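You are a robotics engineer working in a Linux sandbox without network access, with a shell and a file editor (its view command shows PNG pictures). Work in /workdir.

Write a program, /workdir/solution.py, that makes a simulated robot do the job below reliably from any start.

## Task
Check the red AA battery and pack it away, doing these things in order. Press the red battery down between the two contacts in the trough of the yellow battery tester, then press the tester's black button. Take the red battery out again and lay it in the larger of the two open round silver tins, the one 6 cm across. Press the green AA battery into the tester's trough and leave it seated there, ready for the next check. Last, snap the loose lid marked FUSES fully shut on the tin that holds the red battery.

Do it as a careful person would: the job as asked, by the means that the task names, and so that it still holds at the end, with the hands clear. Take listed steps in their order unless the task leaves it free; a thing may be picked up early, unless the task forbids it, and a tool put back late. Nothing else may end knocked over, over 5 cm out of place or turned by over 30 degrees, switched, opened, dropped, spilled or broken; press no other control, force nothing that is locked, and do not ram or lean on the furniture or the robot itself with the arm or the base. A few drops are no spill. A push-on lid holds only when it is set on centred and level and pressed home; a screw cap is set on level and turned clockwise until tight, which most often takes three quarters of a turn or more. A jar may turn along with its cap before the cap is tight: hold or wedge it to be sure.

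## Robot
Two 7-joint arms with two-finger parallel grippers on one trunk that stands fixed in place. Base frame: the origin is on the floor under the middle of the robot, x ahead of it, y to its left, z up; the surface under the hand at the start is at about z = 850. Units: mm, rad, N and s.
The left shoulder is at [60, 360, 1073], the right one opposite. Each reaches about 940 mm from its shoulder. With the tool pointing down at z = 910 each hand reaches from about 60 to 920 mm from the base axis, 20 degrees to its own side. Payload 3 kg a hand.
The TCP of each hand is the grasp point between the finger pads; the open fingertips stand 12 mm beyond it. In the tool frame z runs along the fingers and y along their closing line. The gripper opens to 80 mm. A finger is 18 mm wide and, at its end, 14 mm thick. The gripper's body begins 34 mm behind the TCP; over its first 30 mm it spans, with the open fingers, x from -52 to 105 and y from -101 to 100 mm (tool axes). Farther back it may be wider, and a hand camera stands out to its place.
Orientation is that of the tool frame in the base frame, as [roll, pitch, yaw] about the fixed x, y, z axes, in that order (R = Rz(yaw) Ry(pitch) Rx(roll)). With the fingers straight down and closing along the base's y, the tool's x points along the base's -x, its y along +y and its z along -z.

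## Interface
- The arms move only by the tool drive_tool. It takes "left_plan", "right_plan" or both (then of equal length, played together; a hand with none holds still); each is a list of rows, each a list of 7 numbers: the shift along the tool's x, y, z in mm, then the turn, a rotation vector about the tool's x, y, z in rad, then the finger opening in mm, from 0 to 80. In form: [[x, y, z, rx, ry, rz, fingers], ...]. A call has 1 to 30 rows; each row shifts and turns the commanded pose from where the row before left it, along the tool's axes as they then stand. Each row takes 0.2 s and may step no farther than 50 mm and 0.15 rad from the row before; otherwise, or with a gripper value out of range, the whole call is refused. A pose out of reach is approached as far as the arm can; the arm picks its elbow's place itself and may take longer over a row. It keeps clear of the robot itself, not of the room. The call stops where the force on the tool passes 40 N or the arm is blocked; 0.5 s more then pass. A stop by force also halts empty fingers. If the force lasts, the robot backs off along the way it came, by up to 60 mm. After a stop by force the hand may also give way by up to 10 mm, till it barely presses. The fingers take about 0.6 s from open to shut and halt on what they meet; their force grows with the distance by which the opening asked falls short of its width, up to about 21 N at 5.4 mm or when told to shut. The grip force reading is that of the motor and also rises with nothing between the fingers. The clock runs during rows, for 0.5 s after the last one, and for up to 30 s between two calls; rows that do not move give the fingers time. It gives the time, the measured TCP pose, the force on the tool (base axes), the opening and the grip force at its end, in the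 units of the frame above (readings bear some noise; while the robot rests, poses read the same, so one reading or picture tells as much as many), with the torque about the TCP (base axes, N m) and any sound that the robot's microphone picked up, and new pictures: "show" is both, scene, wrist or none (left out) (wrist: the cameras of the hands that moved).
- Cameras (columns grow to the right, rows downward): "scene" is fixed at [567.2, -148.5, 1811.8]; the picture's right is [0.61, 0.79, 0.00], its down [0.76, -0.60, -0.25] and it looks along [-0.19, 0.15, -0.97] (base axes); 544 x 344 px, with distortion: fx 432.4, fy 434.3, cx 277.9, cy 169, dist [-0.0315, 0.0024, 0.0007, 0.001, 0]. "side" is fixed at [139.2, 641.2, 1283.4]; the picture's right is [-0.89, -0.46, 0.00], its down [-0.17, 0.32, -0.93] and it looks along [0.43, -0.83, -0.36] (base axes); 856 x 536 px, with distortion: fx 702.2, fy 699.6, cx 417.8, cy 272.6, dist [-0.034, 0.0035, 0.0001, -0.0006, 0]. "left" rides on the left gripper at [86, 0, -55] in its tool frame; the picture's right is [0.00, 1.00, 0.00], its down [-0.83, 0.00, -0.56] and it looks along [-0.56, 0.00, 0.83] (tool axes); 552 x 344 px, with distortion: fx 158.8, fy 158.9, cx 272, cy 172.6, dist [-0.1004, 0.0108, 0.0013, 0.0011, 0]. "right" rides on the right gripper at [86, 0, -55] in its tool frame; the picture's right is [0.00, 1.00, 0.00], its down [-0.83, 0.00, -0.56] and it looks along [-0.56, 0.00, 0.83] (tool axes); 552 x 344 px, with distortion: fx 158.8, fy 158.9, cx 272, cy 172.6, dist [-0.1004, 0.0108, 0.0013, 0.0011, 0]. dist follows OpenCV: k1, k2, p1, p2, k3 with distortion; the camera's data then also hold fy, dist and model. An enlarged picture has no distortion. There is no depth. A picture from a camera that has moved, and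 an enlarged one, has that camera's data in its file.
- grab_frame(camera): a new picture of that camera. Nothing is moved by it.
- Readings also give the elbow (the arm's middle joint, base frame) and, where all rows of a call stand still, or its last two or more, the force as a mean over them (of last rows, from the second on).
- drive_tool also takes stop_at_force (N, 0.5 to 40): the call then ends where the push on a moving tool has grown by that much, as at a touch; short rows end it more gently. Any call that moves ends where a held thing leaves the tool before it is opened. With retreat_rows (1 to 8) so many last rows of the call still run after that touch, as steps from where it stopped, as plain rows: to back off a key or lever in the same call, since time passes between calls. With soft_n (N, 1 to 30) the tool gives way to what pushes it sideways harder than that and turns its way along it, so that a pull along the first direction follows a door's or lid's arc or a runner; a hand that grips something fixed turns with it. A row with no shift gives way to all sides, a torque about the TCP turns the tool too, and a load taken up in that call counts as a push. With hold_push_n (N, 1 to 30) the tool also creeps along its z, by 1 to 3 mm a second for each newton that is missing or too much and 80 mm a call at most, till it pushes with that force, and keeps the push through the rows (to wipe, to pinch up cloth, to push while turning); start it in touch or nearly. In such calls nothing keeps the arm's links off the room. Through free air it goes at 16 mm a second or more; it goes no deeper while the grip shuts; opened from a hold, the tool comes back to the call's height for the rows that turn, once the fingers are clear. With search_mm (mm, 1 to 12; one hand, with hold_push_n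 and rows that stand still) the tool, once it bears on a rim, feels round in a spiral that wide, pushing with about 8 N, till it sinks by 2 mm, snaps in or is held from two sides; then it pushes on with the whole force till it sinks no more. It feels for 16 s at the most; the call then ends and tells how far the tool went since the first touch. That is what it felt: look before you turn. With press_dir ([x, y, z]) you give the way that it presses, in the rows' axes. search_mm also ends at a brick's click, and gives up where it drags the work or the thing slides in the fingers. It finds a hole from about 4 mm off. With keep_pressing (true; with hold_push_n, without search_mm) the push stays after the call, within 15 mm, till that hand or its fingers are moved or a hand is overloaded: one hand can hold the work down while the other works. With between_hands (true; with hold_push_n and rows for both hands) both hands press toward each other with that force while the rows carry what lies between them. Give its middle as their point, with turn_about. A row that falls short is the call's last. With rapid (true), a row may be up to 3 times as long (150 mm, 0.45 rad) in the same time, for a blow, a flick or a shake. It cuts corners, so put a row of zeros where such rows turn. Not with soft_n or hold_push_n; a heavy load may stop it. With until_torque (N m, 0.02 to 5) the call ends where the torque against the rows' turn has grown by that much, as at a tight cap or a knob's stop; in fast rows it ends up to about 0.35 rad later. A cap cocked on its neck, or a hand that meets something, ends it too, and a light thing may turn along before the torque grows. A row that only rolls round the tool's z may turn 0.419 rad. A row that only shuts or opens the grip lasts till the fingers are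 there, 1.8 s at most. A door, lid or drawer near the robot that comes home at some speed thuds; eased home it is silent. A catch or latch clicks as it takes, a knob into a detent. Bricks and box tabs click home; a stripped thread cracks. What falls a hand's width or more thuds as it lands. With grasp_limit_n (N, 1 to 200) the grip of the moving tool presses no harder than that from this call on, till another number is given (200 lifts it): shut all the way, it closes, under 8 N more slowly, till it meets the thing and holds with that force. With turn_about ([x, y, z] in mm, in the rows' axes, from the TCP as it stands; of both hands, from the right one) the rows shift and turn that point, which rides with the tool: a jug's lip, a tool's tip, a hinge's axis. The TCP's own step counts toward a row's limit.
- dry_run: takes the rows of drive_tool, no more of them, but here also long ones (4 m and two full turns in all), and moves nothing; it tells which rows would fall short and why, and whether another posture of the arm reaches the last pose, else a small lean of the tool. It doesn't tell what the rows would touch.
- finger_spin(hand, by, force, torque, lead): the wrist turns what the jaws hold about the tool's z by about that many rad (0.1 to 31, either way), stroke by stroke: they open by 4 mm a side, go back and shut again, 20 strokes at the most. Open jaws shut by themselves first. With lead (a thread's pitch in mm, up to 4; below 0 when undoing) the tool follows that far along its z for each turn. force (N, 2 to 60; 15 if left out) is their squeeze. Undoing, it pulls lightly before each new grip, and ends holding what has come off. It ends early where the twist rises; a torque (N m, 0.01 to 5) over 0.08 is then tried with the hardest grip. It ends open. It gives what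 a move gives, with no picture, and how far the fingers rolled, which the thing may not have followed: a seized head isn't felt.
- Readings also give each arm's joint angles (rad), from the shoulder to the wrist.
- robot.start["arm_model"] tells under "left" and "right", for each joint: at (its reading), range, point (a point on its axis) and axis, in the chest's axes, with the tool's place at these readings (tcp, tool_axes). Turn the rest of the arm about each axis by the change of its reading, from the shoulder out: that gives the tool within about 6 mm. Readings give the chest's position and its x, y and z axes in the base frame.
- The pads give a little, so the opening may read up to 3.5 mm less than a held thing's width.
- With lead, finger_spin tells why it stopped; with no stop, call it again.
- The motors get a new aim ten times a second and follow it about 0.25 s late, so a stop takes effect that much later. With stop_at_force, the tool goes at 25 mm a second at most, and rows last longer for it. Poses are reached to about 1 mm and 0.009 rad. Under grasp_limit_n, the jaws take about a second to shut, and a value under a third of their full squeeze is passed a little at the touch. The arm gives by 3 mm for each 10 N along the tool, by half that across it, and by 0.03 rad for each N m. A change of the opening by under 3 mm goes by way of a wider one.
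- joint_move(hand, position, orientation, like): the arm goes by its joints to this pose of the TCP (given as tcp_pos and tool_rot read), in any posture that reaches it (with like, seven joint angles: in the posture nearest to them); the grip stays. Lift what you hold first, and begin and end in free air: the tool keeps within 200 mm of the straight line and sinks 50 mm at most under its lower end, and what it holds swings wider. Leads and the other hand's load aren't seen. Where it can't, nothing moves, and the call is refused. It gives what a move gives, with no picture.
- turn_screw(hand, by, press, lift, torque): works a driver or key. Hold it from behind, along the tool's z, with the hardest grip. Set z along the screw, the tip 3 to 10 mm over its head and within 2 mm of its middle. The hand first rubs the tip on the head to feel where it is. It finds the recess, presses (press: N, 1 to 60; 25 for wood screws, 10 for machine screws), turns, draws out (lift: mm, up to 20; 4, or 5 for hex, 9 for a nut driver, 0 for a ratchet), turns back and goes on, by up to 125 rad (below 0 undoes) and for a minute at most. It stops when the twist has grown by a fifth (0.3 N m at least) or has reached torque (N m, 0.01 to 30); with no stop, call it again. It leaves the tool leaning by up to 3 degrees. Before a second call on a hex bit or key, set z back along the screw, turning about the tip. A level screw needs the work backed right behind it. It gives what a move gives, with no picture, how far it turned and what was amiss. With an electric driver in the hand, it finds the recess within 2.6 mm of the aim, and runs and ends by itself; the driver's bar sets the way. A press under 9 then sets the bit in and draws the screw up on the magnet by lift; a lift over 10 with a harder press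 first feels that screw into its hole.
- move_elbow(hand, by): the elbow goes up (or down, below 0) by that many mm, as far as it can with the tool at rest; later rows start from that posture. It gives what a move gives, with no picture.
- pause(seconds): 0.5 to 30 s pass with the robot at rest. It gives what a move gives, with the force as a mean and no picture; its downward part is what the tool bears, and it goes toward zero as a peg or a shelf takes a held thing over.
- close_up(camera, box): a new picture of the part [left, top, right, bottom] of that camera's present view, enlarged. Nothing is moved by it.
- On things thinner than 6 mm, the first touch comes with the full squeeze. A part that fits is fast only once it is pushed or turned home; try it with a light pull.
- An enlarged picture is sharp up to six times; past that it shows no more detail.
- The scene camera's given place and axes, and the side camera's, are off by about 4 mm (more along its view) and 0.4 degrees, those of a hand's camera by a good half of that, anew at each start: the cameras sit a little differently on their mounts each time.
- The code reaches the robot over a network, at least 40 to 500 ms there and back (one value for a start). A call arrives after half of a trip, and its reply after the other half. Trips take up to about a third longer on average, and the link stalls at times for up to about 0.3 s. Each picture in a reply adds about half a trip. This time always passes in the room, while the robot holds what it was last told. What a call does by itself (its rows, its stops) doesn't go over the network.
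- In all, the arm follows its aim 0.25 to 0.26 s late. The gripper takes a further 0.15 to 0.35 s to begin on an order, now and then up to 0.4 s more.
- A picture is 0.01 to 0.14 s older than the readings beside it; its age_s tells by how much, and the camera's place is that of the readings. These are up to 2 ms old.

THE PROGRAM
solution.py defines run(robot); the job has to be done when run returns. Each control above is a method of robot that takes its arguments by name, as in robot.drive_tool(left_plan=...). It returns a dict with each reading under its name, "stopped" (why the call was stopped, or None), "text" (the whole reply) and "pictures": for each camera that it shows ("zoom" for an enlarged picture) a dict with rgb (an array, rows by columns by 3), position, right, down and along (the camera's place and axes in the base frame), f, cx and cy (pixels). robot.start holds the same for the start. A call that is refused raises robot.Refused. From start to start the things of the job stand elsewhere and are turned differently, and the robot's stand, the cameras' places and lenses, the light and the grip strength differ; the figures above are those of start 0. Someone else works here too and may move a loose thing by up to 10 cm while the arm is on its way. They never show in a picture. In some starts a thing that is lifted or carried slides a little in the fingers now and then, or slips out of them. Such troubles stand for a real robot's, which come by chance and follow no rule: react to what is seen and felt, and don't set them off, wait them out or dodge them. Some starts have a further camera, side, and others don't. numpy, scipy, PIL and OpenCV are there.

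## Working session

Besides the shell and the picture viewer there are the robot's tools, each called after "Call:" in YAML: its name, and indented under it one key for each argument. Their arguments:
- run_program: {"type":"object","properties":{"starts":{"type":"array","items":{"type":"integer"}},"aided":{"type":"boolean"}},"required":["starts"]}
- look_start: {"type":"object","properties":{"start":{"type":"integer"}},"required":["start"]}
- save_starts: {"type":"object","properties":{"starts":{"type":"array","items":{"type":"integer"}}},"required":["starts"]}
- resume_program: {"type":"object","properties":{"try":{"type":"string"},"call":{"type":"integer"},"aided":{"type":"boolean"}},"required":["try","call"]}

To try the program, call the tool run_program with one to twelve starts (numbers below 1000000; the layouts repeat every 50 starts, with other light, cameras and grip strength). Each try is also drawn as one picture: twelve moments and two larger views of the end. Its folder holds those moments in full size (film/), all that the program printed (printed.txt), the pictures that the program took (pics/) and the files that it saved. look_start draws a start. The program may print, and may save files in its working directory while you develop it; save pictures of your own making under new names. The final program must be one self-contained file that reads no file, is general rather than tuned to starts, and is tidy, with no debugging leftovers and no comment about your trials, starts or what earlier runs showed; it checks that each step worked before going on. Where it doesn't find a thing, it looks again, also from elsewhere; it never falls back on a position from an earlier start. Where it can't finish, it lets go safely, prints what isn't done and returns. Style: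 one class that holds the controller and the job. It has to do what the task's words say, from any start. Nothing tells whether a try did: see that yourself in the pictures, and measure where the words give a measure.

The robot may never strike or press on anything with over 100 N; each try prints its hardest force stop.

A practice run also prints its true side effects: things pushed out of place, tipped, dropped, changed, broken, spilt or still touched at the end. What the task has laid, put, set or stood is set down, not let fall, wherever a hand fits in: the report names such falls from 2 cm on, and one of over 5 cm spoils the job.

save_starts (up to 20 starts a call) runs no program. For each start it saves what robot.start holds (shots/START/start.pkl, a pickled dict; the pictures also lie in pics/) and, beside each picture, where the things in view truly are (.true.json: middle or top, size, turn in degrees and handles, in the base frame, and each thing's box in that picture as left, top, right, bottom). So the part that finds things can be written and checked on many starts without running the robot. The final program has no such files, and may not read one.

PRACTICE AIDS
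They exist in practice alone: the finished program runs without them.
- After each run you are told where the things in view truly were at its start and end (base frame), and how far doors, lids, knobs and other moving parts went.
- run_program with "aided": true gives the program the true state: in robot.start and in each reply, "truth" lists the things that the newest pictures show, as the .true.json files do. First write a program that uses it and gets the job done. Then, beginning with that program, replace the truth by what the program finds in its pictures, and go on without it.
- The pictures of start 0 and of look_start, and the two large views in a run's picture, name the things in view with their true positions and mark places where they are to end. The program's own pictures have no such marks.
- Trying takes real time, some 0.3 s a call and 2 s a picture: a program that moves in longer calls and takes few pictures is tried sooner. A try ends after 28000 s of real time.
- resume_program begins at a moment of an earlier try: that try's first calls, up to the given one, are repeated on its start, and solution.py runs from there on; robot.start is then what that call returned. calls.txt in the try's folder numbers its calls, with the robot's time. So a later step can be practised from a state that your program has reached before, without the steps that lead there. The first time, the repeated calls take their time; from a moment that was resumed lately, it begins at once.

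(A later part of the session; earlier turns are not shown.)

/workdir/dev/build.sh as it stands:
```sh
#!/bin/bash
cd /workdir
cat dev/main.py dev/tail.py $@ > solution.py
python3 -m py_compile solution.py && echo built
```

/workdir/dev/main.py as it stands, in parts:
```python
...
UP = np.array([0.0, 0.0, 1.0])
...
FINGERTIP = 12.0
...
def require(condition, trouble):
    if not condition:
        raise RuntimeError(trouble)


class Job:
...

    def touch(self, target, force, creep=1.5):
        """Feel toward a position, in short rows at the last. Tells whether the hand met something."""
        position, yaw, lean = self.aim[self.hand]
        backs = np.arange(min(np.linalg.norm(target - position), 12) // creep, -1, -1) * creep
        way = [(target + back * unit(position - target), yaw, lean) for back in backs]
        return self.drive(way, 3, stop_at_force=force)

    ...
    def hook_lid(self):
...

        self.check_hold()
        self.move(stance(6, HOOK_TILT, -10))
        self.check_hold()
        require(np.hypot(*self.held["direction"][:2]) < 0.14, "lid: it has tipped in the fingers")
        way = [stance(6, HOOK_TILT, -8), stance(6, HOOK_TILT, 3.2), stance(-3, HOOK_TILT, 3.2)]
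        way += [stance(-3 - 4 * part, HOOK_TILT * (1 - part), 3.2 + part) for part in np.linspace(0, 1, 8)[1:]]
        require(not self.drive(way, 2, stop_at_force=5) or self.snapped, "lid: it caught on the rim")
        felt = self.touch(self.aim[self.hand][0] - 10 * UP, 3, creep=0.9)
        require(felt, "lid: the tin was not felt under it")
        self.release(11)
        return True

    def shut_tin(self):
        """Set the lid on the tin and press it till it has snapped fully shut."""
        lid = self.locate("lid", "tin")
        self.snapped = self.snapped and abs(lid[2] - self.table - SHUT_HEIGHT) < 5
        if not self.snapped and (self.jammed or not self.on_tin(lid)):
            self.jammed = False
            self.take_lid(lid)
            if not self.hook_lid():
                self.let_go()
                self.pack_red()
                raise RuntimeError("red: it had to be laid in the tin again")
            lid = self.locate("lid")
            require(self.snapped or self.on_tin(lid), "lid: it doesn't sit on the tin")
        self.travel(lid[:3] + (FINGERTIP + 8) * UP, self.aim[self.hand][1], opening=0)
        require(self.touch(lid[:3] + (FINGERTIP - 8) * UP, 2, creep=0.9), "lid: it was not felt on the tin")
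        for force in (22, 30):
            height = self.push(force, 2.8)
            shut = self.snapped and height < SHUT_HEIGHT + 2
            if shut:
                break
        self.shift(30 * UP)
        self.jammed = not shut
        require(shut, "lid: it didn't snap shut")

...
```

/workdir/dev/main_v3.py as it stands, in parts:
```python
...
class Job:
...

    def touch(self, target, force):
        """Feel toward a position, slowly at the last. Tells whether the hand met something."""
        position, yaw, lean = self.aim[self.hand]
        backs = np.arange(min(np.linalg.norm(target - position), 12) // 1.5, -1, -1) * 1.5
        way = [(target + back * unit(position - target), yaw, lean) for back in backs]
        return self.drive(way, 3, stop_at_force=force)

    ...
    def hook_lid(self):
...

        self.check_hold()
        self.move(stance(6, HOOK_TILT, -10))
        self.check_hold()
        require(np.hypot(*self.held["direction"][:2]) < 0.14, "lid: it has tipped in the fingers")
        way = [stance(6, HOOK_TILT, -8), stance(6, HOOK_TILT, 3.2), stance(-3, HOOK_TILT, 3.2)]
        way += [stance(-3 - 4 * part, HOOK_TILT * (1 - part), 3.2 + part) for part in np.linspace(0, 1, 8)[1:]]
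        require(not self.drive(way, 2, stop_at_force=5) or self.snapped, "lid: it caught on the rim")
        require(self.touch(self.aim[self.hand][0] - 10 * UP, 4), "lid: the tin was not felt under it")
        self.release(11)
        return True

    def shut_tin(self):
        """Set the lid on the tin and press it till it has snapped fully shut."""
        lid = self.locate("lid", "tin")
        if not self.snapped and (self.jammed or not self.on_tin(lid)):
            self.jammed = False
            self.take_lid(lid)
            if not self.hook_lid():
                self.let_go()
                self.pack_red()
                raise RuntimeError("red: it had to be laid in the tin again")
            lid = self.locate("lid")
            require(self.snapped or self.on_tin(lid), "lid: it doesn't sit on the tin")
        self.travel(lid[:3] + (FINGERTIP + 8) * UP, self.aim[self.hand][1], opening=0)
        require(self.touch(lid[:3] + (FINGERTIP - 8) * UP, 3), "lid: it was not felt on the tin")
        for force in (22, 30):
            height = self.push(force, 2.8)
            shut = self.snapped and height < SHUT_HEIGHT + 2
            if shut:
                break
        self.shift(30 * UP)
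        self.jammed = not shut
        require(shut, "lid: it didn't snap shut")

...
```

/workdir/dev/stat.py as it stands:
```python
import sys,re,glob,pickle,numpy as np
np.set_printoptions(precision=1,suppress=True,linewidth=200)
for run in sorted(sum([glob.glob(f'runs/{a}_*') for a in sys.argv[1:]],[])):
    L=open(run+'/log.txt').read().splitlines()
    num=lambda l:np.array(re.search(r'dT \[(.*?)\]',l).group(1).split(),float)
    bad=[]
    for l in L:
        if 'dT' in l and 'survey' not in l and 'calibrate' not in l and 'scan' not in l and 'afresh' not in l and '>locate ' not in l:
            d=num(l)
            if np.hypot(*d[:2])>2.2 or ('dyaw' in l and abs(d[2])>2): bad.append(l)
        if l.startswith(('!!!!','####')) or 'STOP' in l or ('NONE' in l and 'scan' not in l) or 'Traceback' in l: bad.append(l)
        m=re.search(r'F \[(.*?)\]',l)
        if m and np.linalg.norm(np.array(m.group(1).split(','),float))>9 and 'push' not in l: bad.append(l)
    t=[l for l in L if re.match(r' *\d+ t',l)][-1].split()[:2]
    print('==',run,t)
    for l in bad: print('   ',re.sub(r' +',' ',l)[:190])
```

Call:
run_program:
  starts: [200,201,203,204,205,207,208,212]
  aided: true

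```text
start 200: the program ran to its end; ended at 300 s after 159 calls; force stops 0; side effects: none; picture: runs/029_start200/film.png
truly, at the start (base frame, mm): aa battery middle [571.0, 222.0, 857.0], turned -86.0 degrees; cell tester trough top [611.0, 120.0, 862.0], turned -90.0 degrees; cell tester test button middle [665.0, 89.0, 876.0], slid to -0.0 (shut 0.0, open 5.0); fuse tin middle [524.0, -252.0, 862.0], turned 6.0 degrees; aa battery middle [511.0, 54.0, 857.0], turned 115.0 degrees; cell tester spring contact middle [611.0, 150.0, 869.0], slid to -0.0 (shut 0.0, open 1.0); cell tester middle [644.0, 120.0, 862.0], turned -90.0 degrees; fuse tin lid middle [590.0, -160.0, 856.0], turned -90.0 degrees; kitchen scale tare button middle [764.0, 45.0, 869.0], slid to -0.0 (shut 0.0, open 2.0); pick-up magnet middle [740.0, -30.0, 872.0], turned -90.0 degrees; kitchen scale middle [850.0, 100.0, 859.0], turned -90.0 degrees; aa battery middle [737.0, 400.0, 857.0], turned -82.0 degrees
truly, at the end (base frame, mm): aa battery middle [520.0, -258.0, 861.0], turned -92.0 degrees; cell tester trough top [613.0, 119.0, 862.0], turned -90.0 degrees; cell tester test button middle [667.0, 88.0, 876.0], slid to -0.0 (shut 0.0, open 5.0); fuse tin middle [521.0, -259.0, 862.0], turned 5.0 degrees; aa battery middle [611.0, 120.0, 869.0], turned 90.0 degrees; fuse tin lid middle [521.0, -259.0, 871.0], turned -155.0 degrees; paint brush middle [580.0, 800.0, 788.0], turned -86.0 degrees; aa battery middle [737.0, 400.0, 857.0], turned -82.0 degrees
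truly, parts that move: cell tester test button slides from 0 (shut) to 5 (open) mm: -0 at the start, -0 to 5 on the way, -0 at the end; cell tester spring contact slides from 0 (shut) to 1 (open) mm: -0 at the start, -0 to 0.2 on the way, -0 at the end; kitchen scale tare button slides from 0 (shut) to 2 (open) mm: -0 at the start, -0 to -0 on the way, -0 at the end; cell tester plunger contact slides from 0 (shut) to 7 (open) mm: 0 at the start, 0 to 5.2 on the way, 0 at the end; blue binder clip jaw turns from 0 (shut) to 38 (open) degrees: -0 at the start, -0 to -0 on the way, -0 at the end; blue binder clip lever turns from 0 (shut) to 160 (open) degrees: -0 at the start, -0 to -0 on the way, -0 at the end
Done: seat the red battery in the tester and press the button
Done: lay the red battery in the large tin
Done: seat the green battery in the tester
Done: snap the lid shut on the tin
Done: confirm that the green battery is still seated

start 201: the program ran to its end; ended at 220 s after 161 calls; force stops 0; side effects: none; picture: runs/029_start201/film.png
truly, at the start (base frame, mm): aa battery middle [621.0, 229.0, 857.0], turned 133.0 degrees; cell tester trough top [611.0, 70.0, 862.0], turned -90.0 degrees; cell tester test button middle [665.0, 39.0, 876.0], slid to -0.0 (shut 0.0, open 5.0); fuse tin middle [587.0, -325.0, 862.0], turned 63.0 degrees; aa battery middle [574.0, -14.0, 857.0], turned -151.0 degrees; cell tester spring contact middle [611.0, 100.0, 869.0], slid to -0.0 (shut 0.0, open 1.0); cell tester middle [644.0, 70.0, 862.0], turned -90.0 degrees; kitchen scale tare button middle [764.0, -5.0, 869.0], slid to -0.0 (shut 0.0, open 2.0); fuse tin lid middle [590.0, -210.0, 856.0], turned -90.0 degrees; pick-up magnet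 middle [740.0, -80.0, 872.0], turned -90.0 degrees; kitchen scale middle [850.0, 50.0, 859.0], turned -90.0 degrees; aa battery middle [737.0, 350.0, 857.0], turned -82.0 degrees; silver disc tin middle [837.0, -428.0, 871.0], turned -90.0 degrees; steel parts dish middle [925.0, 235.0, 871.0], turned -90.0 degrees
truly, at the end (base frame, mm): aa battery middle [593.0, -325.0, 861.0], turned 91.0 degrees; cell tester trough top [613.0, 70.0, 862.0], turned -90.0 degrees; cell tester test button middle [666.0, 39.0, 876.0], slid to -0.0 (shut 0.0, open 5.0); fuse tin middle [594.0, -324.0, 862.0], turned 63.0 degrees; aa battery middle [612.0, 68.0, 869.0], turned -90.0 degrees; fuse tin lid middle [594.0, -324.0, 870.0], turned -102.0 degrees; paint brush middle [580.0, 750.0, 788.0], turned -86.0 degrees
truly, parts that move: cell tester test button slides from 0 (shut) to 5 (open) mm: -0 at the start, -0 to 5 on the way, -0 at the end; cell tester spring contact slides from 0 (shut) to 1 (open) mm: -0 at the start, -0 to 0.2 on the way, -0 at the end; kitchen scale tare button slides from 0 (shut) to 2 (open) mm: -0 at the start, -0 to -0 on the way, -0 at the end; cell tester plunger contact slides from 0 (shut) to 7 (open) mm: 0 at the start, 0 to 5.2 on the way, 0 at the end; blue binder clip jaw turns from 0 (shut) to 38 (open) degrees: -0 at the start, -0 to -0 on the way, -0 at the end
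Done: seat the red battery in the tester and press the button
Done: lay the red battery in the large tin
Done: seat the green battery in the tester
Done: snap the lid shut on the tin
Done: confirm that the green battery is still seated

start 203: the program ran to its end; ended at 232 s after 170 calls; force stops 0; side effects: none; picture: runs/029_start203/film.png
truly, at the start (base frame, mm): aa battery middle [640.0, 200.0, 857.0], turned -90.0 degrees; cell tester trough top [661.0, 70.0, 862.0], turned -90.0 degrees; cell tester test button middle [715.0, 39.0, 876.0], slid to -0.0 (shut 0.0, open 5.0); fuse tin middle [715.0, -72.0, 862.0], turned -125.0 degrees; aa battery middle [593.0, -28.0, 857.0], turned 30.0 degrees; fuse tin lid middle [640.0, -210.0, 856.0], turned -90.0 degrees; cell tester plunger contact middle [661.0, 38.0, 869.0], slid to 0.0 (shut 0.0, open 7.0); cell tester middle [694.0, 70.0, 862.0], turned -90.0 degrees; pick-up magnet middle [790.0, -80.0, 872.0], turned -90.0 degrees; kitchen scale tare button middle [814.0, -5.0, 869.0], slid to -0.0 (shut 0.0, open 2.0)
truly, at the end (base frame, mm): aa battery middle [720.0, -69.0, 861.0], turned -91.0 degrees; cell tester trough top [663.0, 71.0, 862.0], turned -90.0 degrees; cell tester test button middle [716.0, 40.0, 876.0], slid to -0.0 (shut 0.0, open 5.0); fuse tin middle [721.0, -68.0, 862.0], turned -126.0 degrees; aa battery middle [661.0, 70.0, 869.0], turned 90.0 degrees
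truly, parts that move: cell tester test button slides from 0 (shut) to 5 (open) mm: -0 at the start, -0 to 5 on the way, -0 at the end; cell tester plunger contact slides from 0 (shut) to 7 (open) mm: 0 at the start, 0 to 5.2 on the way, 0 at the end; kitchen scale tare button slides from 0 (shut) to 2 (open) mm: -0 at the start, -0 to -0 on the way, -0 at the end; cell tester spring contact slides from 0 (shut) to 1 (open) mm: -0 at the start, -0 to 0.2 on the way, -0 at the end; blue binder clip jaw turns from 0 (shut) to 38 (open) degrees: -0 at the start, -0 to -0 on the way, -0 at the end
Setback: red: it has been moved
Done: seat the red battery in the tester and press the button
Done: lay the red battery in the large tin
Done: seat the green battery in the tester
Done: snap the lid shut on the tin
Done: confirm that the green battery is still seated

start 204: the program ran to its end; ended at 253 s after 154 calls; force stops 0; side effects: none; picture: runs/029_start204/film.png
truly, at the start (base frame, mm): aa battery middle [573.0, 173.0, 857.0], turned 6.0 degrees; cell tester trough top [561.0, 70.0, 862.0], turned -90.0 degrees; cell tester test button middle [615.0, 39.0, 876.0], slid to -0.0 (shut 0.0, open 5.0); fuse tin middle [607.0, -39.0, 862.0], turned -39.0 degrees; aa battery middle [514.0, -14.0, 857.0], turned -178.0 degrees; fuse tin lid middle [540.0, -210.0, 856.0], turned -90.0 degrees; pick-up magnet middle [690.0, -80.0, 872.0], turned -90.0 degrees; cell tester plunger contact middle [561.0, 38.0, 869.0], slid to 0.0 (shut 0.0, open 7.0); cell tester middle [594.0, 70.0, 862.0], turned -90.0 degrees; aa battery middle [687.0, 350.0, 857.0], turned -82.0 degrees; kitchen scale tare button middle [714.0, -5.0, 869.0], slid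 to -0.0 (shut 0.0, open 2.0); kitchen scale middle [800.0, 50.0, 859.0], turned -90.0 degrees; screw tin lid middle [830.0, 375.0, 867.0], turned -90.0 degrees; steel parts dish middle [875.0, 235.0, 871.0], turned -90.0 degrees; screw tin middle [830.0, 375.0, 861.0], turned -90.0 degrees; silver disc tin middle [787.0, -428.0, 871.0], turned -90.0 degrees
truly, at the end (base frame, mm): aa battery middle [614.0, -44.0, 861.0], turned -91.0 degrees; cell tester trough top [562.0, 70.0, 862.0], turned -91.0 degrees; cell tester test button middle [616.0, 39.0, 876.0], slid to -0.0 (shut 0.0, open 5.0); fuse tin middle [614.0, -44.0, 862.0], turned -39.0 degrees; aa battery middle [564.0, 71.0, 869.0], turned 89.0 degrees; paint brush middle [530.0, 750.0, 788.0], turned -86.0 degrees; glass bowl middle [749.0, -634.0, 890.0], turned -90.0 degrees; small binder clip jaw middle [748.0, -639.0, 874.0], turned to -0.0 degrees (shut 0.0, open 38.0); small binder clip middle [748.0, -639.0, 872.0], turned -109.0 degrees; aa battery middle [687.0, 350.0, 857.0], turned -82.0 degrees; small binder clip jaw middle [769.0, -648.0, 879.0], turned to -0.0 degrees (shut 0.0, open 38.0)
truly, parts that move: cell tester test button slides from 0 (shut) to 5 (open) mm: -0 at the start, -0 to 5 on the way, -0 at the end; cell tester plunger contact slides from 0 (shut) to 7 (open) mm: 0 at the start, 0 to 5.2 on the way, 0 at the end; kitchen scale tare button slides from 0 (shut) to 2 (open) mm: -0 at the start, -0 to -0 on the way, -0 at the end; cell tester spring contact slides from 0 (shut) to 1 (open) mm: -0 at the start, -0 to 0.2 on the way, -0 at the end; small binder clip jaw turns from 0 (shut) to 38 (open) degrees: -0 at the start, -0 to -0 on the way, -0 at the end;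 blue binder clip jaw turns from 0 (shut) to 38 (open) degrees: -0 at the start, -0 to -0 on the way, -0 at the end; small binder clip jaw turns from 0 (shut) to 38 (open) degrees: -0 at the start, -0 to -0 on the way, -0 at the end; small binder clip jaw turns from 0 (shut) to 38 (open) degrees: -0 at the start, -0 to -0 on the way, -0 at the end
Done: seat the red battery in the tester and press the button
Done: lay the red battery in the large tin
Done: seat the green battery in the tester
Done: snap the lid shut on the tin
Done: confirm that the green battery is still seated

start 205: the program ran to its end; ended at 242 s after 168 calls; force stops 0; side effects: none; picture: runs/029_start205/film.png
truly, at the start (base frame, mm): aa battery middle [581.0, 130.0, 857.0], turned 122.0 degrees; cell tester trough top [611.0, 20.0, 862.0], turned -90.0 degrees; cell tester test button middle [665.0, -11.0, 876.0], slid to -0.0 (shut 0.0, open 5.0); fuse tin middle [498.0, -340.0, 862.0], turned -58.0 degrees; aa battery middle [555.0, -70.0, 857.0], turned 28.0 degrees; cell tester spring contact middle [611.0, 50.0, 869.0], slid to -0.0 (shut 0.0, open 1.0); cell tester middle [644.0, 20.0, 862.0], turned -90.0 degrees; fuse tin lid middle [590.0, -260.0, 856.0], turned -90.0 degrees; aa battery middle [737.0, 300.0, 857.0], turned -82.0 degrees; kitchen scale tare button middle [764.0, -55.0, 869.0], slid to -0.0 (shut 0.0, open 2.0); kitchen scale middle [850.0, 0.0, 859.0], turned -90.0 degrees; pick-up magnet middle [740.0, -130.0, 872.0], turned -90.0 degrees; steel parts dish middle [925.0, 185.0, 871.0], turned -90.0 degrees; screw tin lid middle [880.0, 325.0, 867.0], turned -90.0 degrees; screw tin middle [880.0, 325.0, 861.0], turned -90.0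 degrees
truly, at the end (base frame, mm): aa battery middle [507.0, -343.0, 861.0], turned 90.0 degrees; cell tester trough top [611.0, 19.0, 862.0], turned -89.0 degrees; cell tester test button middle [665.0, -11.0, 876.0], slid to -0.0 (shut 0.0, open 5.0); fuse tin middle [509.0, -343.0, 862.0], turned -58.0 degrees; aa battery middle [613.0, 19.0, 869.0], turned 91.0 degrees; fuse tin lid middle [509.0, -343.0, 871.0], turned -98.0 degrees; paint brush middle [580.0, 700.0, 788.0], turned -86.0 degrees
truly, parts that move: cell tester test button slides from 0 (shut) to 5 (open) mm: -0 at the start, -0 to 5 on the way, -0 at the end; cell tester spring contact slides from 0 (shut) to 1 (open) mm: -0 at the start, -0 to 0.2 on the way, -0 at the end; kitchen scale tare button slides from 0 (shut) to 2 (open) mm: -0 at the start, -0 to -0 on the way, -0 at the end; cell tester plunger contact slides from 0 (shut) to 7 (open) mm: 0 at the start, 0 to 5.2 on the way, 0 at the end; small binder clip jaw turns from 0 (shut) to 38 (open) degrees: -0 at the start, -0 to -0 on the way, -0 at the end; blue binder clip jaw turns from 0 (shut) to 38 (open) degrees: -0 at the start, -0 to -0 on the way, -0 at the end; blue binder clip lever turns from 0 (shut) to 160 (open) degrees: -0 at the start, -0 to -0 on the way, -0 at the end
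Done: seat the red battery in the tester and press the button
Done: lay the red battery in the large tin
Done: seat the green battery in the tester
Done: snap the lid shut on the tin
Done: confirm that the green battery is still seated

start 207: the program ran to its end; ended at 210 s after 159 calls; force stops 0; side effects: none; picture: runs/029_start207/film.png
truly, at the start (base frame, mm): aa battery middle [576.0, 274.0, 857.0], turned 4.0 degrees; cell tester trough top [611.0, 120.0, 862.0], turned -90.0 degrees; cell tester test button middle [665.0, 89.0, 876.0], slid to -0.0 (shut 0.0, open 5.0); fuse tin middle [484.0, -96.0, 862.0], turned -1.0 degrees; aa battery middle [516.0, 25.0, 857.0], turned -180.0 degrees; cell tester spring contact middle [611.0, 150.0, 869.0], slid to -0.0 (shut 0.0, open 1.0); fuse tin lid middle [590.0, -160.0, 856.0], turned -90.0 degrees; cell tester middle [644.0, 120.0, 862.0], turned -90.0 degrees; kitchen scale tare button middle [764.0, 45.0, 869.0], slid to -0.0 (shut 0.0, open 2.0); pick-up magnet middle [740.0, -30.0, 872.0], turned -90.0 degrees; aa battery middle [737.0, 400.0, 857.0], turned -82.0 degrees
truly, at the end (base frame, mm): aa battery middle [486.0, -102.0, 861.0], turned -91.0 degrees; cell tester trough top [611.0, 119.0, 862.0], turned -90.0 degrees; cell tester test button middle [664.0, 88.0, 876.0], slid to -0.0 (shut 0.0, open 5.0); fuse tin middle [487.0, -102.0, 862.0], turned -1.0 degrees; aa battery middle [613.0, 120.0, 869.0], turned -90.0 degrees; aa battery middle [737.0, 400.0, 857.0], turned -82.0 degrees
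truly, parts that move: cell tester test button slides from 0 (shut) to 5 (open) mm: -0 at the start, -0 to 5 on the way, -0 at the end; cell tester spring contact slides from 0 (shut) to 1 (open) mm: -0 at the start, -0 to 0.2 on the way, -0 at the end; kitchen scale tare button slides from 0 (shut) to 2 (open) mm: -0 at the start, -0 to -0 on the way, -0 at the end; cell tester plunger contact slides from 0 (shut) to 7 (open) mm: 0 at the start, 0 to 5.2 on the way, 0 at the end
Done: seat the red battery in the tester and press the button
Done: lay the red battery in the large tin
Setback: green: it has been moved
Done: seat the green battery in the tester
Done: snap the lid shut on the tin
Done: confirm that the green battery is still seated

start 208: the program ran to its end; ended at 264 s after 178 calls; force stops 0; side effects: none; picture: runs/029_start208/film.png
truly, at the start (base frame, mm): aa battery middle [643.0, 368.0, 857.0], turned -56.0 degrees; cell tester trough top [661.0, 120.0, 862.0], turned -90.0 degrees; cell tester test button middle [715.0, 89.0, 876.0], slid to -0.0 (shut 0.0, open 5.0); fuse tin middle [739.0, -198.0, 862.0], turned 134.0 degrees; aa battery middle [588.0, 34.0, 857.0], turned 141.0 degrees; fuse tin lid middle [640.0, -160.0, 856.0], turned -90.0 degrees; cell tester plunger contact middle [661.0, 88.0, 869.0], slid to 0.0 (shut 0.0, open 7.0); cell tester middle [694.0, 120.0, 862.0], turned -90.0 degrees; kitchen scale tare button middle [814.0, 45.0, 869.0], slid to -0.0 (shut 0.0, open 2.0); pick-up magnet middle [790.0, -30.0, 872.0], turned -90.0 degrees; aa battery middle [787.0, 400.0, 857.0], turned -82.0 degrees
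truly, at the end (base frame, mm): aa battery middle [747.0, -197.0, 861.0], turned -94.0 degrees; cell tester trough top [663.0, 119.0, 862.0], turned -90.0 degrees; cell tester test button middle [717.0, 88.0, 876.0], slid to -0.0 (shut 0.0, open 5.0); fuse tin middle [748.0, -196.0, 862.0], turned 135.0 degrees; aa battery middle [663.0, 120.0, 869.0], turned 90.0 degrees; paint brush middle [630.0, 800.0, 788.0], turned -86.0 degrees
truly, parts that move: cell tester test button slides from 0 (shut) to 5 (open) mm: -0 at the start, -0 to 5 on the way, -0 at the end; cell tester plunger contact slides from 0 (shut) to 7 (open) mm: 0 at the start, 0 to 5.2 on the way, 0 at the end; kitchen scale tare button slides from 0 (shut) to 2 (open) mm: -0 at the start, -0 to -0 on the way, -0 at the end; cell tester spring contact slides from 0 (shut) to 1 (open) mm: -0 at the start, -0 to 0.2 on the way, -0 at the end; blue binder clip jaw turns from 0 (shut) to 38 (open) degrees: -0 at the start, -0 to -0 on the way, -0 at the end; top right parts cabinet drawer slides from 0 (shut) to 125 (open) mm: 0 at the start, 0 to 0 on the way, 0 at the end; middle right parts cabinet drawer slides from 0 (shut) to 125 (open) mm: 0 at the start, 0 to 0 on the way, 0 at the end; blue binder clip lever turns from 0 (shut) to 160 (open) degrees: -0 at the start, -0 to -0 on the way, -0 at the end
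Done: seat the red battery in the tester and press the button
Setback: red: slipped out of the fingers
Done: lay the red battery in the large tin
Done: seat the green battery in the tester
Done: snap the lid shut on the tin
Done: confirm that the green battery is still seated

start 212: the program ran to its end; ended at 271 s after 189 calls; force stops 0; side effects: none; picture: runs/029_start212/film.png
truly, at the start (base frame, mm): aa battery middle [630.0, 179.0, 857.0], turned -16.0 degrees; cell tester trough top [661.0, 70.0, 862.0], turned -90.0 degrees; cell tester test button middle [715.0, 39.0, 876.0], slid to -0.0 (shut 0.0, open 5.0); fuse tin middle [576.0, -116.0, 862.0], turned -138.0 degrees; aa battery middle [570.0, -24.0, 857.0], turned 29.0 degrees; cell tester spring contact middle [661.0, 100.0, 869.0], slid to -0.0 (shut 0.0, open 1.0); cell tester middle [694.0, 70.0, 862.0], turned -90.0 degrees; fuse tin lid middle [640.0, -210.0, 856.0], turned -90.0 degrees; aa battery middle [787.0, 350.0, 857.0], turned -82.0 degrees
truly, at the end (base frame, mm): aa battery middle [581.0, -111.0, 861.0], turned 91.0 degrees; cell tester trough top [662.0, 68.0, 862.0], turned -90.0 degrees; cell tester test button middle [716.0, 37.0, 876.0], slid to -0.0 (shut 0.0, open 5.0); fuse tin middle [582.0, -112.0, 862.0], turned -136.0 degrees; aa battery middle [662.0, 70.0, 869.0], turned 90.0 degrees; paint brush middle [630.0, 750.0, 788.0], turned -86.0 degrees
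truly, parts that move: cell tester test button slides from 0 (shut) to 5 (open) mm: -0 at the start, -0 to 5 on the way, -0 at the end; cell tester spring contact slides from 0 (shut) to 1 (open) mm: -0 at the start, -0 to 0.2 on the way, -0 at the end; cell tester plunger contact slides from 0 (shut) to 7 (open) mm: 0 at the start, 0 to 5.2 on the way, 0 at the end; kitchen scale tare button slides from 0 (shut) to 2 (open) mm: -0 at the start, -0 to -0 on the way, -0 at the end; blue binder clip jaw turns from 0 (shut) to 38 (open) degrees: -0 at the start, -0 to -0 on the way, -0 at the end; blue binder clip lever turns from 0 (shut) to 160 (open) degrees: -0 at the start, -0 to -0 on the way, -0 at the end
Setback: red: it has been moved
Setback: red: put down to be taken afresh
Done: seat the red battery in the tester and press the button
Done: lay the red battery in the large tin
Done: seat the green battery in the tester
Done: snap the lid shut on the tin
Done: confirm that the green battery is still seated
```

```bash
cd /workdir; python3 dev/stat.py 029 | cut -c1-170; for r in runs/029_*; do echo $r $(grep "heard.*snap" $r/log.txt | cut -c1-60) "|" $(grep "shut_tin>push" $r/log.txt | tail -1 | cut -c30-70); done; grep -h "survey>scan" runs/029_*/log.txt | grep -v NONE | awk '{print $4,$6}' | sort | uniq -c;  grep -A32 "put down to be taken\|red: it has been moved" runs/029_start212/log.txt | cut -c1-175 | head -42
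```

```text
== runs/029_start200 ['159', 't299.9']
     79 sight pack_red>take_battery>grip_deeper>check_hold red [637.08 121.06 881.55 -0.01 -1. -0.01 0.72] 0.85 dT [-0.92 2.06 0.55] dyaw -0.3 tilt 14
== runs/029_start201 ['161', 't219.9']
== runs/029_start203 ['170', 't231.6']
     40 sight test_red>seat>take_battery>refresh red NONE at [640.01 200.51 856.81] -1 
    !!!! RuntimeError('red: it has been moved')
== runs/029_start204 ['154', 't252.9']
     81 sight pack_red>take_battery>grip_deeper>check_hold red [590.27 70.92 881.35 0.01 -1. -0.03 0.07] 0.6 dT [1.27 1.92 0.35] dyaw 1.7 tilt 15
== runs/029_start205 ['168', 't242.3']
== runs/029_start207 ['159', 't209.5']
     44 sight test_red>seat>lower_battery>check_hold red [611.84 124.39 885.84 0.01 -1. -0.03 0.31] 0.85 dT [-1.16 4.39 2.84] dyaw 0.8 tilt 16
     99 sight seat>take_battery>refresh green NONE at [515.05 24.95 858. ] -1 
    !!!! RuntimeError('green: it has been moved')
== runs/029_start208 ['178', 't264.0']
     89 t129.4 r pack_red>approach>travel>move>drive rows22 [689.6, -131.8, 901.0] F [-0.7, -0.4, -0.5] w 0.0 STOP stopped in row 16 (right hand): the held thing left the
    !!!! RuntimeError('red: slipped out of the fingers')
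    102 sight pack_red>in_tin tin afresh NONE at [661.89 -40.77 856.23] -1 
    110 sight pack_red>lower_battery>check_hold red [ 738.08 -205.3 886.73 -0.08 -1. 0.03 -0.28] 0.98 dT [-0.92 -5.3 3.73] dyaw 0.4 tilt 154
== runs/029_start212 ['189', 't270.6']
     41 sight test_red>seat>take_battery>refresh red NONE at [629.44 178.37 856.37] -1 
    !!!! RuntimeError('red: it has been moved')
    !!!! RuntimeError('red: put down to be taken afresh')
runs/029_start200 150 t279.5 r shut_tin>touch>drive rows15 [521.3, -259.0, 888 | ive rows15 [523.1, -258.4, 888.0] F [-1.4
runs/029_start201 153 t207.4 r shut_tin>push>drive rows15 [594.7, -324.5, 886. | ive rows15 [594.7, -324.5, 886.8] F [-1.8
runs/029_start203 162 t220.2 r shut_tin>push>drive rows15 [723.1, -66.1, 886.9 | ive rows15 [723.1, -66.1, 886.9] F [-1.3,
runs/029_start204 146 t240.0 l shut_tin>push>drive rows15 [616.2, -46.1, 887.0 | ive rows15 [616.2, -46.1, 887.0] F [-1.9,
runs/029_start205 156 t222.7 r shut_tin>touch>drive rows15 [507.3, -342.8, 888 | ive rows15 [509.2, -342.8, 887.9] F [-1.8
runs/029_start207 150 t195.3 l shut_tin>touch>drive rows15 [487.9, -102.2, 888 | ive rows15 [489.0, -104.3, 888.1] F [-1.3
runs/029_start208 169 t249.9 r shut_tin>push>drive rows15 [748.6, -195.5, 887. | ive rows15 [748.6, -195.5, 887.0] F [-2.2
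runs/029_start212 180 t254.5 r shut_tin>touch>drive rows15 [580.8, -112.3, 888 | ive rows15 [582.5, -111.1, 888.1] F [-1.5
      8 green left
      5 green right
      8 lid left
      8 lid right
      8 red left
      8 tester left
      8 tin left
      8 tin right
!!!! RuntimeError('red: it has been moved')
 42 t47.0 l let_go>open_up>lift_clear>drive rows2 [629.9, 178.5, 925.5] F [0.8, 0.7, -0.3] w 25.3 
 44    sight test_red>seat>locate>choose_hand>place>scan red afresh left NONE at [ 842.  -145.5  865.2] 0.25 
 45    sight test_red>seat>locate>choose_hand>place>scan red afresh left [705.92 140.45 857.03   0.96  -0.3   -0.01  -0.91] 0.83 dT [-1.08 -0.55  0.03] dyaw -0.2 tilt 35
 46 t52.1 l test_red>seat>locate>travel>move>drive rows5 [748.1, 95.4, 950.2] F [0.1, -1.0, 0.1] w 79.9 
 47    sight test_red>seat>locate red afresh  [707.2  140.91 854.59   0.95  -0.3    0.    -0.01] 0.93 dT [ 0.2  -0.09 -2.41] dyaw -0.4 tilt 35
 48 t54.3 l test_red>seat>locate>travel>move>drive rows3 [767.1, 148.7, 949.7] F [-0.8, 0.1, 0.0] w 79.9 
 49    sight test_red>seat>locate red   [707.07 140.67 854.59   0.96  -0.28   0.05   0.06] 0.97 dT [ 0.07 -0.33 -2.41] dyaw 0.9 tilt 35
       stereo red [706.93 140.84 855.16   0.96  -0.29   0.    -0.  ] 0.93 dT [-0.07 -0.16 -1.84] dyaw 0.1 tilt 35
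 50 t56.5 l test_red>seat>take_battery>travel>move>drive rows4 [706.7, 141.4, 907.3] F [-0.6, -0.1, 0.2] w 25.4 
 51    sight test_red>seat>take_battery>refresh red   [708.16 140.62 855.16   0.96  -0.29   0.01  -0.2 ] 0.92 dT [ 1.16 -0.38 -1.84] dyaw -0.1 tilt 35
 52 t59.3 l test_red>seat>take_battery>touch>drive rows19 [706.8, 141.6, 886.3] F [0.1, -0.2, -0.2] w 25.4 TOUCH 9
 53 t60.9 l test_red>seat>take_battery>shift>move>drive rows4 [707.2, 141.4, 916.4] F [0.1, 0.2, 0.5] w 25.4 
 54 t64.4 l test_red>seat>take_battery>grasp_by_ends>travel>move>drive rows14 [707.9, 144.2, 895.5] F [-0.4, 0.0, 0.2] w 62.5 
 55 t68.0 l test_red>seat>take_battery>grasp_by_ends>touch>drive rows15 [708.3, 144.2, 862.2] F [-0.1, 0.0, -0.3] w 62.5 
 56 t69.8 l test_red>seat>take_battery>grasp_by_ends>grasp>fingers>drive rows1 [708.2, 144.1, 862.3] F [0.1, 0.6, -0.8] w 49.4 
       hold [-3.49 -0.    7.14] [ 0.  1. -0.]
 57 t73.6 l test_red>seat>take_battery>grip_deeper>to_shelf>set_down>travel>move>drive rows16 [683.6, 69.6, 899.5] F [-0.7, -0.2, 0.5] w 49.4 
 58 t76.2 l test_red>seat>take_battery>grip_deeper>to_shelf>set_down>touch>drive rows10 [683.8, 69.8, 886.3] F [0.5, 0.1, -0.9] w 49.4 TOUCH 10
 59 t77.5 l test_red>seat>take_battery>grip_deeper>release>fingers>drive rows1 [683.9, 69.9, 886.3] F [-0.1, -0.8, 0.5] w 55.5 
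 60 t79.0 l test_red>seat>take_battery>grip_deeper>release>shift>move>drive rows4 [683.9, 69.8, 916.3] F [-0.8, -0.4, 0.0] w 55.5 
!!!! RuntimeError('red: put down to be taken afresh')
 61 t79.8 l let_go>open_up>lift_clear>drive rows1 [684.3, 69.3, 924.9] F [0.1, -0.1, -0.5] w 55.5 
 62 t81.3 l test_red>seat>locate>travel>move>drive rows4 [724.9, 21.6, 950.1] F [-0.3, -0.2, 0.4] w 79.5 
 63    sight test_red>seat>locate red afresh  [687.33  68.57 880.09   0.     1.    -0.02  -0.15] 1.0 dT [ 0.33 -0.43 -0.91] dyaw -0.1 tilt 39
 64 t83.5 l test_red>seat>locate>travel>move>drive rows3 [748.7, 72.8, 950.5] F [0.0, 0.8, -0.2] w 79.5 
 65    sight test_red>seat>locate red   [687.17  68.27 880.09  -0.     1.    -0.01  -0.01] 0.95 dT [ 0.17 -0.73 -0.91] dyaw 0.3 tilt 39
       stereo red [687.13  68.46 880.61  -0.     1.    -0.01  -0.11] 0.95 dT [ 0.13 -0.54 -0.39] dyaw 0.1 tilt 39
 66    sight test_red>seat>take_battery>is_seated>refresh tester   [715.35  80.4  874.8    1.     0.     0.    -0.08] 1.0 dT [-0.61 -0.78 12.8 ]
 67 t86.6 l test_red>seat>take_battery>travel>move>drive rows9 [687.5, 67.5, 932.3] F [0.5, -0.2, -0.6] w 25.1 
 68    sight test_red>seat>take_battery>refresh red   [686.83  68.09 880.61  -0.01   1.    -0.    -0.24] 0.9 dT [-0.17 -0.91 -0.39] dyaw 0.8 tilt 39
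 69 t91.3 l test_red>seat>take_battery>touch>drive rows19 [686.9, 68.0, 888.3] F [-1.0, 0.5, 0.3] w 25.1 
 70 t92.6 l test_red>seat>take_battery>grasp>fingers>drive rows1 [687.0, 68.0, 888.1] F [0.0, -0.3, 0.0] w 13.4 
       hold [0.47 0.   7.49] [ 1.   -0.01  0.01]
 71 t94.0 l test_red>seat>approach>travel>move>drive rows4 [659.8, 67.6, 900.5] F [-0.1, -0.1, 0.6] w 13.4 
 72    sight test_red>seat>approach>refresh tester   [715.42  80.18 874.8    1.     0.     0.     0.  ] 1.0 dT [-0.56 -0.88 12.8 ]
 73 t95.3 l test_red>seat>lower_battery>move>drive rows2 [659.4, 67.1, 893.6] F [0.0, -0.3, -0.5] w 13.4 
 74    sight test_red>seat>lower_battery>check_hold red   [661.25  67.63 886.41   0.01   1.     0.01   0.23] 0.8 dT [ 0.25 -0.37 -0.59] dyaw -0.7 tilt 21
       hold [ 0.47 -0.    7.49] [ 1.    0.01 -0.01]
 75 t96.8 l test_red>seat>lower_battery>move>drive rows2 [659.0, 67.9, 892.6] F [0.4, 0.7, -1.2] w 13.4 
 76 t99.0 l test_red>seat>lower_battery>touch>drive rows11 [658.8, 67.6, 881.1] F [-0.1, -0.4, 0.2] w 13.4 TOUCH 8
 77 t100.1 l test_red>seat>lower_battery>shift>move>drive rows2 [658.8, 67.7, 882.1] F [0.0, -0.2, 0.3] w 13.4 
```

```bash
cd /workdir; python3 - <<'E'
s=open('dev/main.py').read()
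def rep(a,b):
    global s
    assert s.count(a)==1,(s.count(a),a)
    s=s.replace(a,b)
rep('''    def touch(self, target, force, creep=1.5):
        """Feel toward a position, in short rows at the last. Tells whether the hand met something."""
        position, yaw, lean = self.aim[self.hand]
        backs = np.arange(min(np.linalg.norm(target - position), 12) // creep, -1, -1) * creep
''','''    def touch(self, target, force):
        """Feel toward a position, slowly at the last. Tells whether the hand met something."""
        position, yaw, lean = self.aim[self.hand]
        backs = np.arange(min(np.linalg.norm(target - position), 12) // 1.5, -1, -1) * 1.5
''')
rep('''        felt = self.touch(self.aim[self.hand][0] - 10 * UP, 3, creep=0.9)
        require(felt, "lid: the tin was not felt under it")
''','''        require(self.touch(self.aim[self.hand][0] - 10 * UP, 4), "lid: the tin was not felt under it")
''')
rep('''(FINGERTIP - 8) * UP, 2, creep=0.9)''','''(FINGERTIP - 8) * UP, 3)''')
open('dev/main.py','w').write(s)
E
cat > dev/faults4.py <<'E'


class Faulty(Logged):
    """Makes each step fail at once four times, so that everything is measured again."""
    def achieve(self, step):
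        if step in (self.survey, self.withdraw):
            return super().achieve(step)
        count = [0]

        def spoiled():
            count[0] += 1
            require(count[0] > 4, "####")
            step()
        return super().achieve(spoiled)


def run(robot):
    job = Faulty(robot)
    try:
        job.run()
    finally:
        import pickle
        pickle.dump(job.data, open("data.pkl", "wb"))
E
dev/build.sh dev/faults4.py; grep -h "survey>scan" runs/029_*/log.txt | grep -v NONE | grep "\(tin\|lid\|green\) afresh left" | sed 's/.*scan //; s/\[.*\] \([0-9.]*\) dT/\1/' | cut -c1-60
```

```text
built
green afresh left 0.92 [ 0.91 -1.07 -3.17] dyaw -0.3 tilt 0
tin afresh left 1.0 [-1.1   4.56 13.69]
lid afresh left 1.0 [-1.65  2.55  5.85]
green afresh left 0.88 [-1.3  -0.83  2.46] dyaw 0.6 tilt 0
tin afresh left 1.0 [-2.93  3.07 17.97]
lid afresh left 1.0 [-2.18 -1.35  6.93]
green afresh left 0.98 [-4.63  0.21  1.32] dyaw -1.1 tilt 0
tin afresh left 1.0 [-7.6  1.8 15.7]
lid afresh left 1.0 [-6.61  2.39  7.53]
green afresh left 0.92 [ 1.72 -1.21  5.76] dyaw 0.8 tilt 0
tin afresh left 1.0 [ 0.34  1.84 23.91]
lid afresh left 1.0 [ 0.92 -1.45 11.73]
green afresh left 0.88 [ 0.99  1.07 -3.52] dyaw 0.0 tilt 0
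tin afresh left 0.84 [-0.05  2.14  6.75]
lid afresh left 1.0 [0.24 1.76 0.56]
green afresh left 0.87 [-0.73 -1.64  6.07] dyaw -0.6 tilt 0
tin afresh left 1.0 [-0.15 -0.78 17.38]
lid afresh left 1.0 [-0.47 -1.34  8.47]
green afresh left 0.87 [-0.95  1.16  0.86] dyaw -0.1 tilt 0
tin afresh left 1.0 [-2.99  3.13 14.46]
lid afresh left 1.0 [-2.6   3.25  7.52]
green afresh left 0.88 [-4.32  3.71 -1.91] dyaw -2.3 tilt 0
tin afresh left 1.0 [-6.67  7.27 12.41]
lid afresh left 1.0 [-7.3   7.67  3.61]
```

Call:
run_program:
  starts: [215,222,227]
  aided: true

```text
start 215: the program ran to its end; ended at 382 s after 287 calls; force stops 0; side effects: none; picture: runs/030_start215/film.png
truly, at the start (base frame, mm): aa battery middle [649.0, 172.0, 857.0], turned -179.0 degrees; cell tester trough top [661.0, 70.0, 862.0], turned -90.0 degrees; cell tester test button middle [715.0, 39.0, 876.0], slid to -0.0 (shut 0.0, open 5.0); fuse tin middle [654.0, -316.0, 862.0], turned -65.0 degrees; aa battery middle [575.0, 5.0, 857.0], turned 87.0 degrees; cell tester spring contact middle [661.0, 100.0, 869.0], slid to -0.0 (shut 0.0, open 1.0); fuse tin lid middle [640.0, -210.0, 856.0], turned -90.0 degrees; cell tester middle [694.0, 70.0, 862.0], turned -90.0 degrees; kitchen scale tare button middle [814.0, -5.0, 869.0], slid to -0.0 (shut 0.0, open 2.0); pick-up magnet middle [790.0, -80.0, 872.0], turned -90.0 degrees; aa battery middle [787.0, 350.0, 857.0], turned -82.0 degrees
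truly, at the end (base frame, mm): aa battery middle [659.0, -312.0, 861.0], turned 90.0 degrees; cell tester trough top [662.0, 70.0, 862.0], turned -90.0 degrees; cell tester test button middle [716.0, 39.0, 876.0], slid to -0.0 (shut 0.0, open 5.0); fuse tin middle [661.0, -311.0, 862.0], turned -66.0 degrees; aa battery middle [664.0, 70.0, 869.0], turned 90.0 degrees; fuse tin lid middle [661.0, -312.0, 871.0], turned -66.0 degrees; paint brush middle [630.0, 750.0, 788.0], turned -86.0 degrees
truly, parts that move: cell tester test button slides from 0 (shut) to 5 (open) mm: -0 at the start, -0 to 5 on the way, -0 at the end; cell tester spring contact slides from 0 (shut) to 1 (open) mm: -0 at the start, -0 to 0.2 on the way, -0 at the end; kitchen scale tare button slides from 0 (shut) to 2 (open) mm: -0 at the start, -0 to -0 on the way, -0 at the end; cell tester plunger contact slides from 0 (shut) to 7 (open) mm: 0 at the start, 0 to 5.2 on the way, 0 at the end; blue binder clip jaw turns from 0 (shut) to 38 (open) degrees: -0 at the start, -0 to -0 on the way, -0 at the end; blue binder clip lever turns from 0 (shut) to 160 (open) degrees: -0 at the start, -0 to -0 on the way, -0 at the end; blue binder clip lever turns from 0 (shut) to 160 (open) degrees: -0 at the start, -0 to -0 on the way, -0 at the end; blue binder clip lever turns from 0 (shut) to 160 (open) degrees: -0 at the start, -0 to -0 on the way, -0 at the end
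Setback: ####
Setback: ####
Setback: ####
Setback: ####
Done: seat the red battery in the tester and press the button
Setback: ####
Setback: ####
Setback: ####
Setback: ####
Done: lay the red battery in the large tin
Setback: ####
Setback: ####
Setback: ####
Setback: ####
Done: seat the green battery in the tester
Setback: ####
Setback: ####
Setback: ####
Setback: ####
Done: snap the lid shut on the tin
Setback: ####
Setback: ####
Setback: ####
Setback: ####
Done: confirm that the green battery is still seated

start 222: the program ran to its end; ended at 490 s after 351 calls; force stops 0; side effects: none; picture: runs/030_start222/film.png
truly, at the start (base frame, mm): aa battery middle [647.0, 140.0, 857.0], turned 63.0 degrees; cell tester trough top [661.0, 20.0, 862.0], turned -90.0 degrees; cell tester test button middle [715.0, -11.0, 876.0], slid to -0.0 (shut 0.0, open 5.0); fuse tin middle [532.0, -167.0, 862.0], turned 167.0 degrees; aa battery middle [568.0, -62.0, 857.0], turned 120.0 degrees; fuse tin lid middle [640.0, -260.0, 856.0], turned -90.0 degrees; cell tester middle [694.0, 20.0, 862.0], turned -90.0 degrees; aa battery middle [787.0, 300.0, 857.0], turned -82.0 degrees; kitchen scale tare button middle [814.0, -55.0, 869.0], slid to -0.0 (shut 0.0, open 2.0); silver disc tin middle [887.0, -478.0, 871.0], turned -90.0 degrees; pick-up magnet middle [790.0, -130.0, 872.0], turned -90.0 degrees
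truly, at the end (base frame, mm): aa battery middle [532.0, -167.0, 861.0], turned 90.0 degrees; cell tester trough top [663.0, 20.0, 862.0], turned -90.0 degrees; cell tester test button middle [716.0, -11.0, 876.0], slid to -0.0 (shut 0.0, open 5.0); fuse tin middle [532.0, -167.0, 862.0], turned 167.0 degrees; aa battery middle [664.0, 20.0, 869.0], turned 90.0 degrees; paint brush middle [630.0, 700.0, 788.0], turned -86.0 degrees
truly, parts that move: cell tester test button slides from 0 (shut) to 5 (open) mm: -0 at the start, -0 to 5 on the way, -0 at the end; kitchen scale tare button slides from 0 (shut) to 2 (open) mm: -0 at the start, -0 to -0 on the way, -0 at the end; cell tester spring contact slides from 0 (shut) to 1 (open) mm: -0 at the start, -0 to 0.2 on the way, -0 at the end; cell tester plunger contact slides from 0 (shut) to 7 (open) mm: 0 at the start, 0 to 5.2 on the way, 0 at the end; blue binder clip jaw turns from 0 (shut) to 38 (open) degrees: -0 at the start, -0 to -0 on the way, -0 at the end; blue binder clip lever turns from 0 (shut) to 160 (open) degrees: -0 at the start, -0 to -0 on the way, -0 at the end; blue binder clip lever turns from 0 (shut) to 160 (open) degrees: -0 at the start, -0 to -0 on the way, -0 at the end
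Setback: ####
Setback: ####
Setback: ####
Setback: ####
Setback: red: it has been moved
Done: seat the red battery in the tester and press the button
Setback: ####
Setback: ####
Setback: ####
Setback: ####
Done: lay the red battery in the large tin
Setback: ####
Setback: ####
Setback: ####
Setback: ####
Done: seat the green battery in the tester
Setback: ####
Setback: ####
Setback: ####
Setback: ####
Setback: tin: not found
Setback: tin: not found
Setback: tin: not found
Setback: tin: not found
NOT done: snap the lid shut on the tin
NOT done: confirm that the green battery is still seated

start 227: the program ran to its end; ended at 486 s after 327 calls; force stops 0; side effects: none; picture: runs/030_start227/film.png
truly, at the start (base frame, mm): aa battery middle [544.0, 270.0, 857.0], turned -156.0 degrees; cell tester trough top [561.0, 20.0, 862.0], turned -90.0 degrees; cell tester test button middle [615.0, -11.0, 876.0], slid to -0.0 (shut 0.0, open 5.0); fuse tin middle [575.0, -84.0, 862.0], turned 39.0 degrees; aa battery middle [480.0, -60.0, 857.0], turned -90.0 degrees; cell tester spring contact middle [561.0, 50.0, 869.0], slid to -0.0 (shut 0.0, open 1.0); fuse tin lid middle [540.0, -260.0, 856.0], turned -90.0 degrees; cell tester middle [594.0, 20.0, 862.0], turned -90.0 degrees; aa battery middle [687.0, 300.0, 857.0], turned -82.0 degrees; kitchen scale tare button middle [714.0, -55.0, 869.0], slid to -0.0 (shut 0.0, open 2.0); pick-up magnet middle [690.0, -130.0, 872.0], turned -90.0 degrees; kitchen scale middle [800.0, 0.0, 859.0], turned -90.0 degrees; screw tin lid middle [830.0, 325.0, 867.0], turned -90.0 degrees; steel parts dish middle [875.0, 185.0, 871.0], turned -90.0 degrees; screw tin middle [830.0, 325.0, 861.0],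 turned -90.0 degrees; silver disc tin middle [787.0, -478.0, 871.0], turned -90.0 degrees
truly, at the end (base frame, mm): aa battery middle [576.0, -83.0, 861.0], turned 90.0 degrees; cell tester trough top [562.0, 20.0, 862.0], turned -90.0 degrees; cell tester test button middle [615.0, -11.0, 876.0], slid to -0.0 (shut 0.0, open 5.0); fuse tin middle [574.0, -84.0, 862.0], turned 39.0 degrees; aa battery middle [562.0, 18.0, 869.0], turned -90.0 degrees; paint brush middle [530.0, 700.0, 788.0], turned -86.0 degrees; fuse tin lid middle [538.0, -259.0, 856.0], turned -89.0 degrees; glass bowl middle [749.0, -684.0, 890.0], turned -90.0 degrees
truly, parts that move: cell tester test button slides from 0 (shut) to 5 (open) mm: -0 at the start, -0 to 5 on the way, -0 at the end; cell tester spring contact slides from 0 (shut) to 1 (open) mm: -0 at the start, -0 to 0.2 on the way, -0 at the end; kitchen scale tare button slides from 0 (shut) to 2 (open) mm: -0 at the start, -0 to -0 on the way, -0 at the end; cell tester plunger contact slides from 0 (shut) to 7 (open) mm: 0 at the start, 0 to 5.2 on the way, 0 at the end; top right parts cabinet drawer slides from 0 (shut) to 125 (open) mm: 0 at the start, 0 to 0 on the way, 0 at the end; blue binder clip jaw turns from 0 (shut) to 38 (open) degrees: -0 at the start, -0 to -0 on the way, -0 at the end; blue binder clip lever turns from 0 (shut) to 160 (open) degrees: -0 at the start, -0 to -0 on the way, -0 at the end; blue binder clip lever turns from 0 (shut) to 160 (open) degrees: -0 at the start, -0 to -0 on the way, -0 at the end
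Setback: ####
Setback: ####
Setback: ####
Setback: ####
Done: seat the red battery in the tester and press the button
Setback: ####
Setback: ####
Setback: ####
Setback: ####
Done: lay the red battery in the large tin
Setback: ####
Setback: ####
Setback: ####
Setback: ####
Done: seat the green battery in the tester
Setback: ####
Setback: ####
Setback: ####
Setback: ####
Setback: tin: not found
Setback: tin: not found
Setback: tin: not found
Setback: tin: not found
NOT done: snap the lid shut on the tin
NOT done: confirm that the green battery is still seated
```

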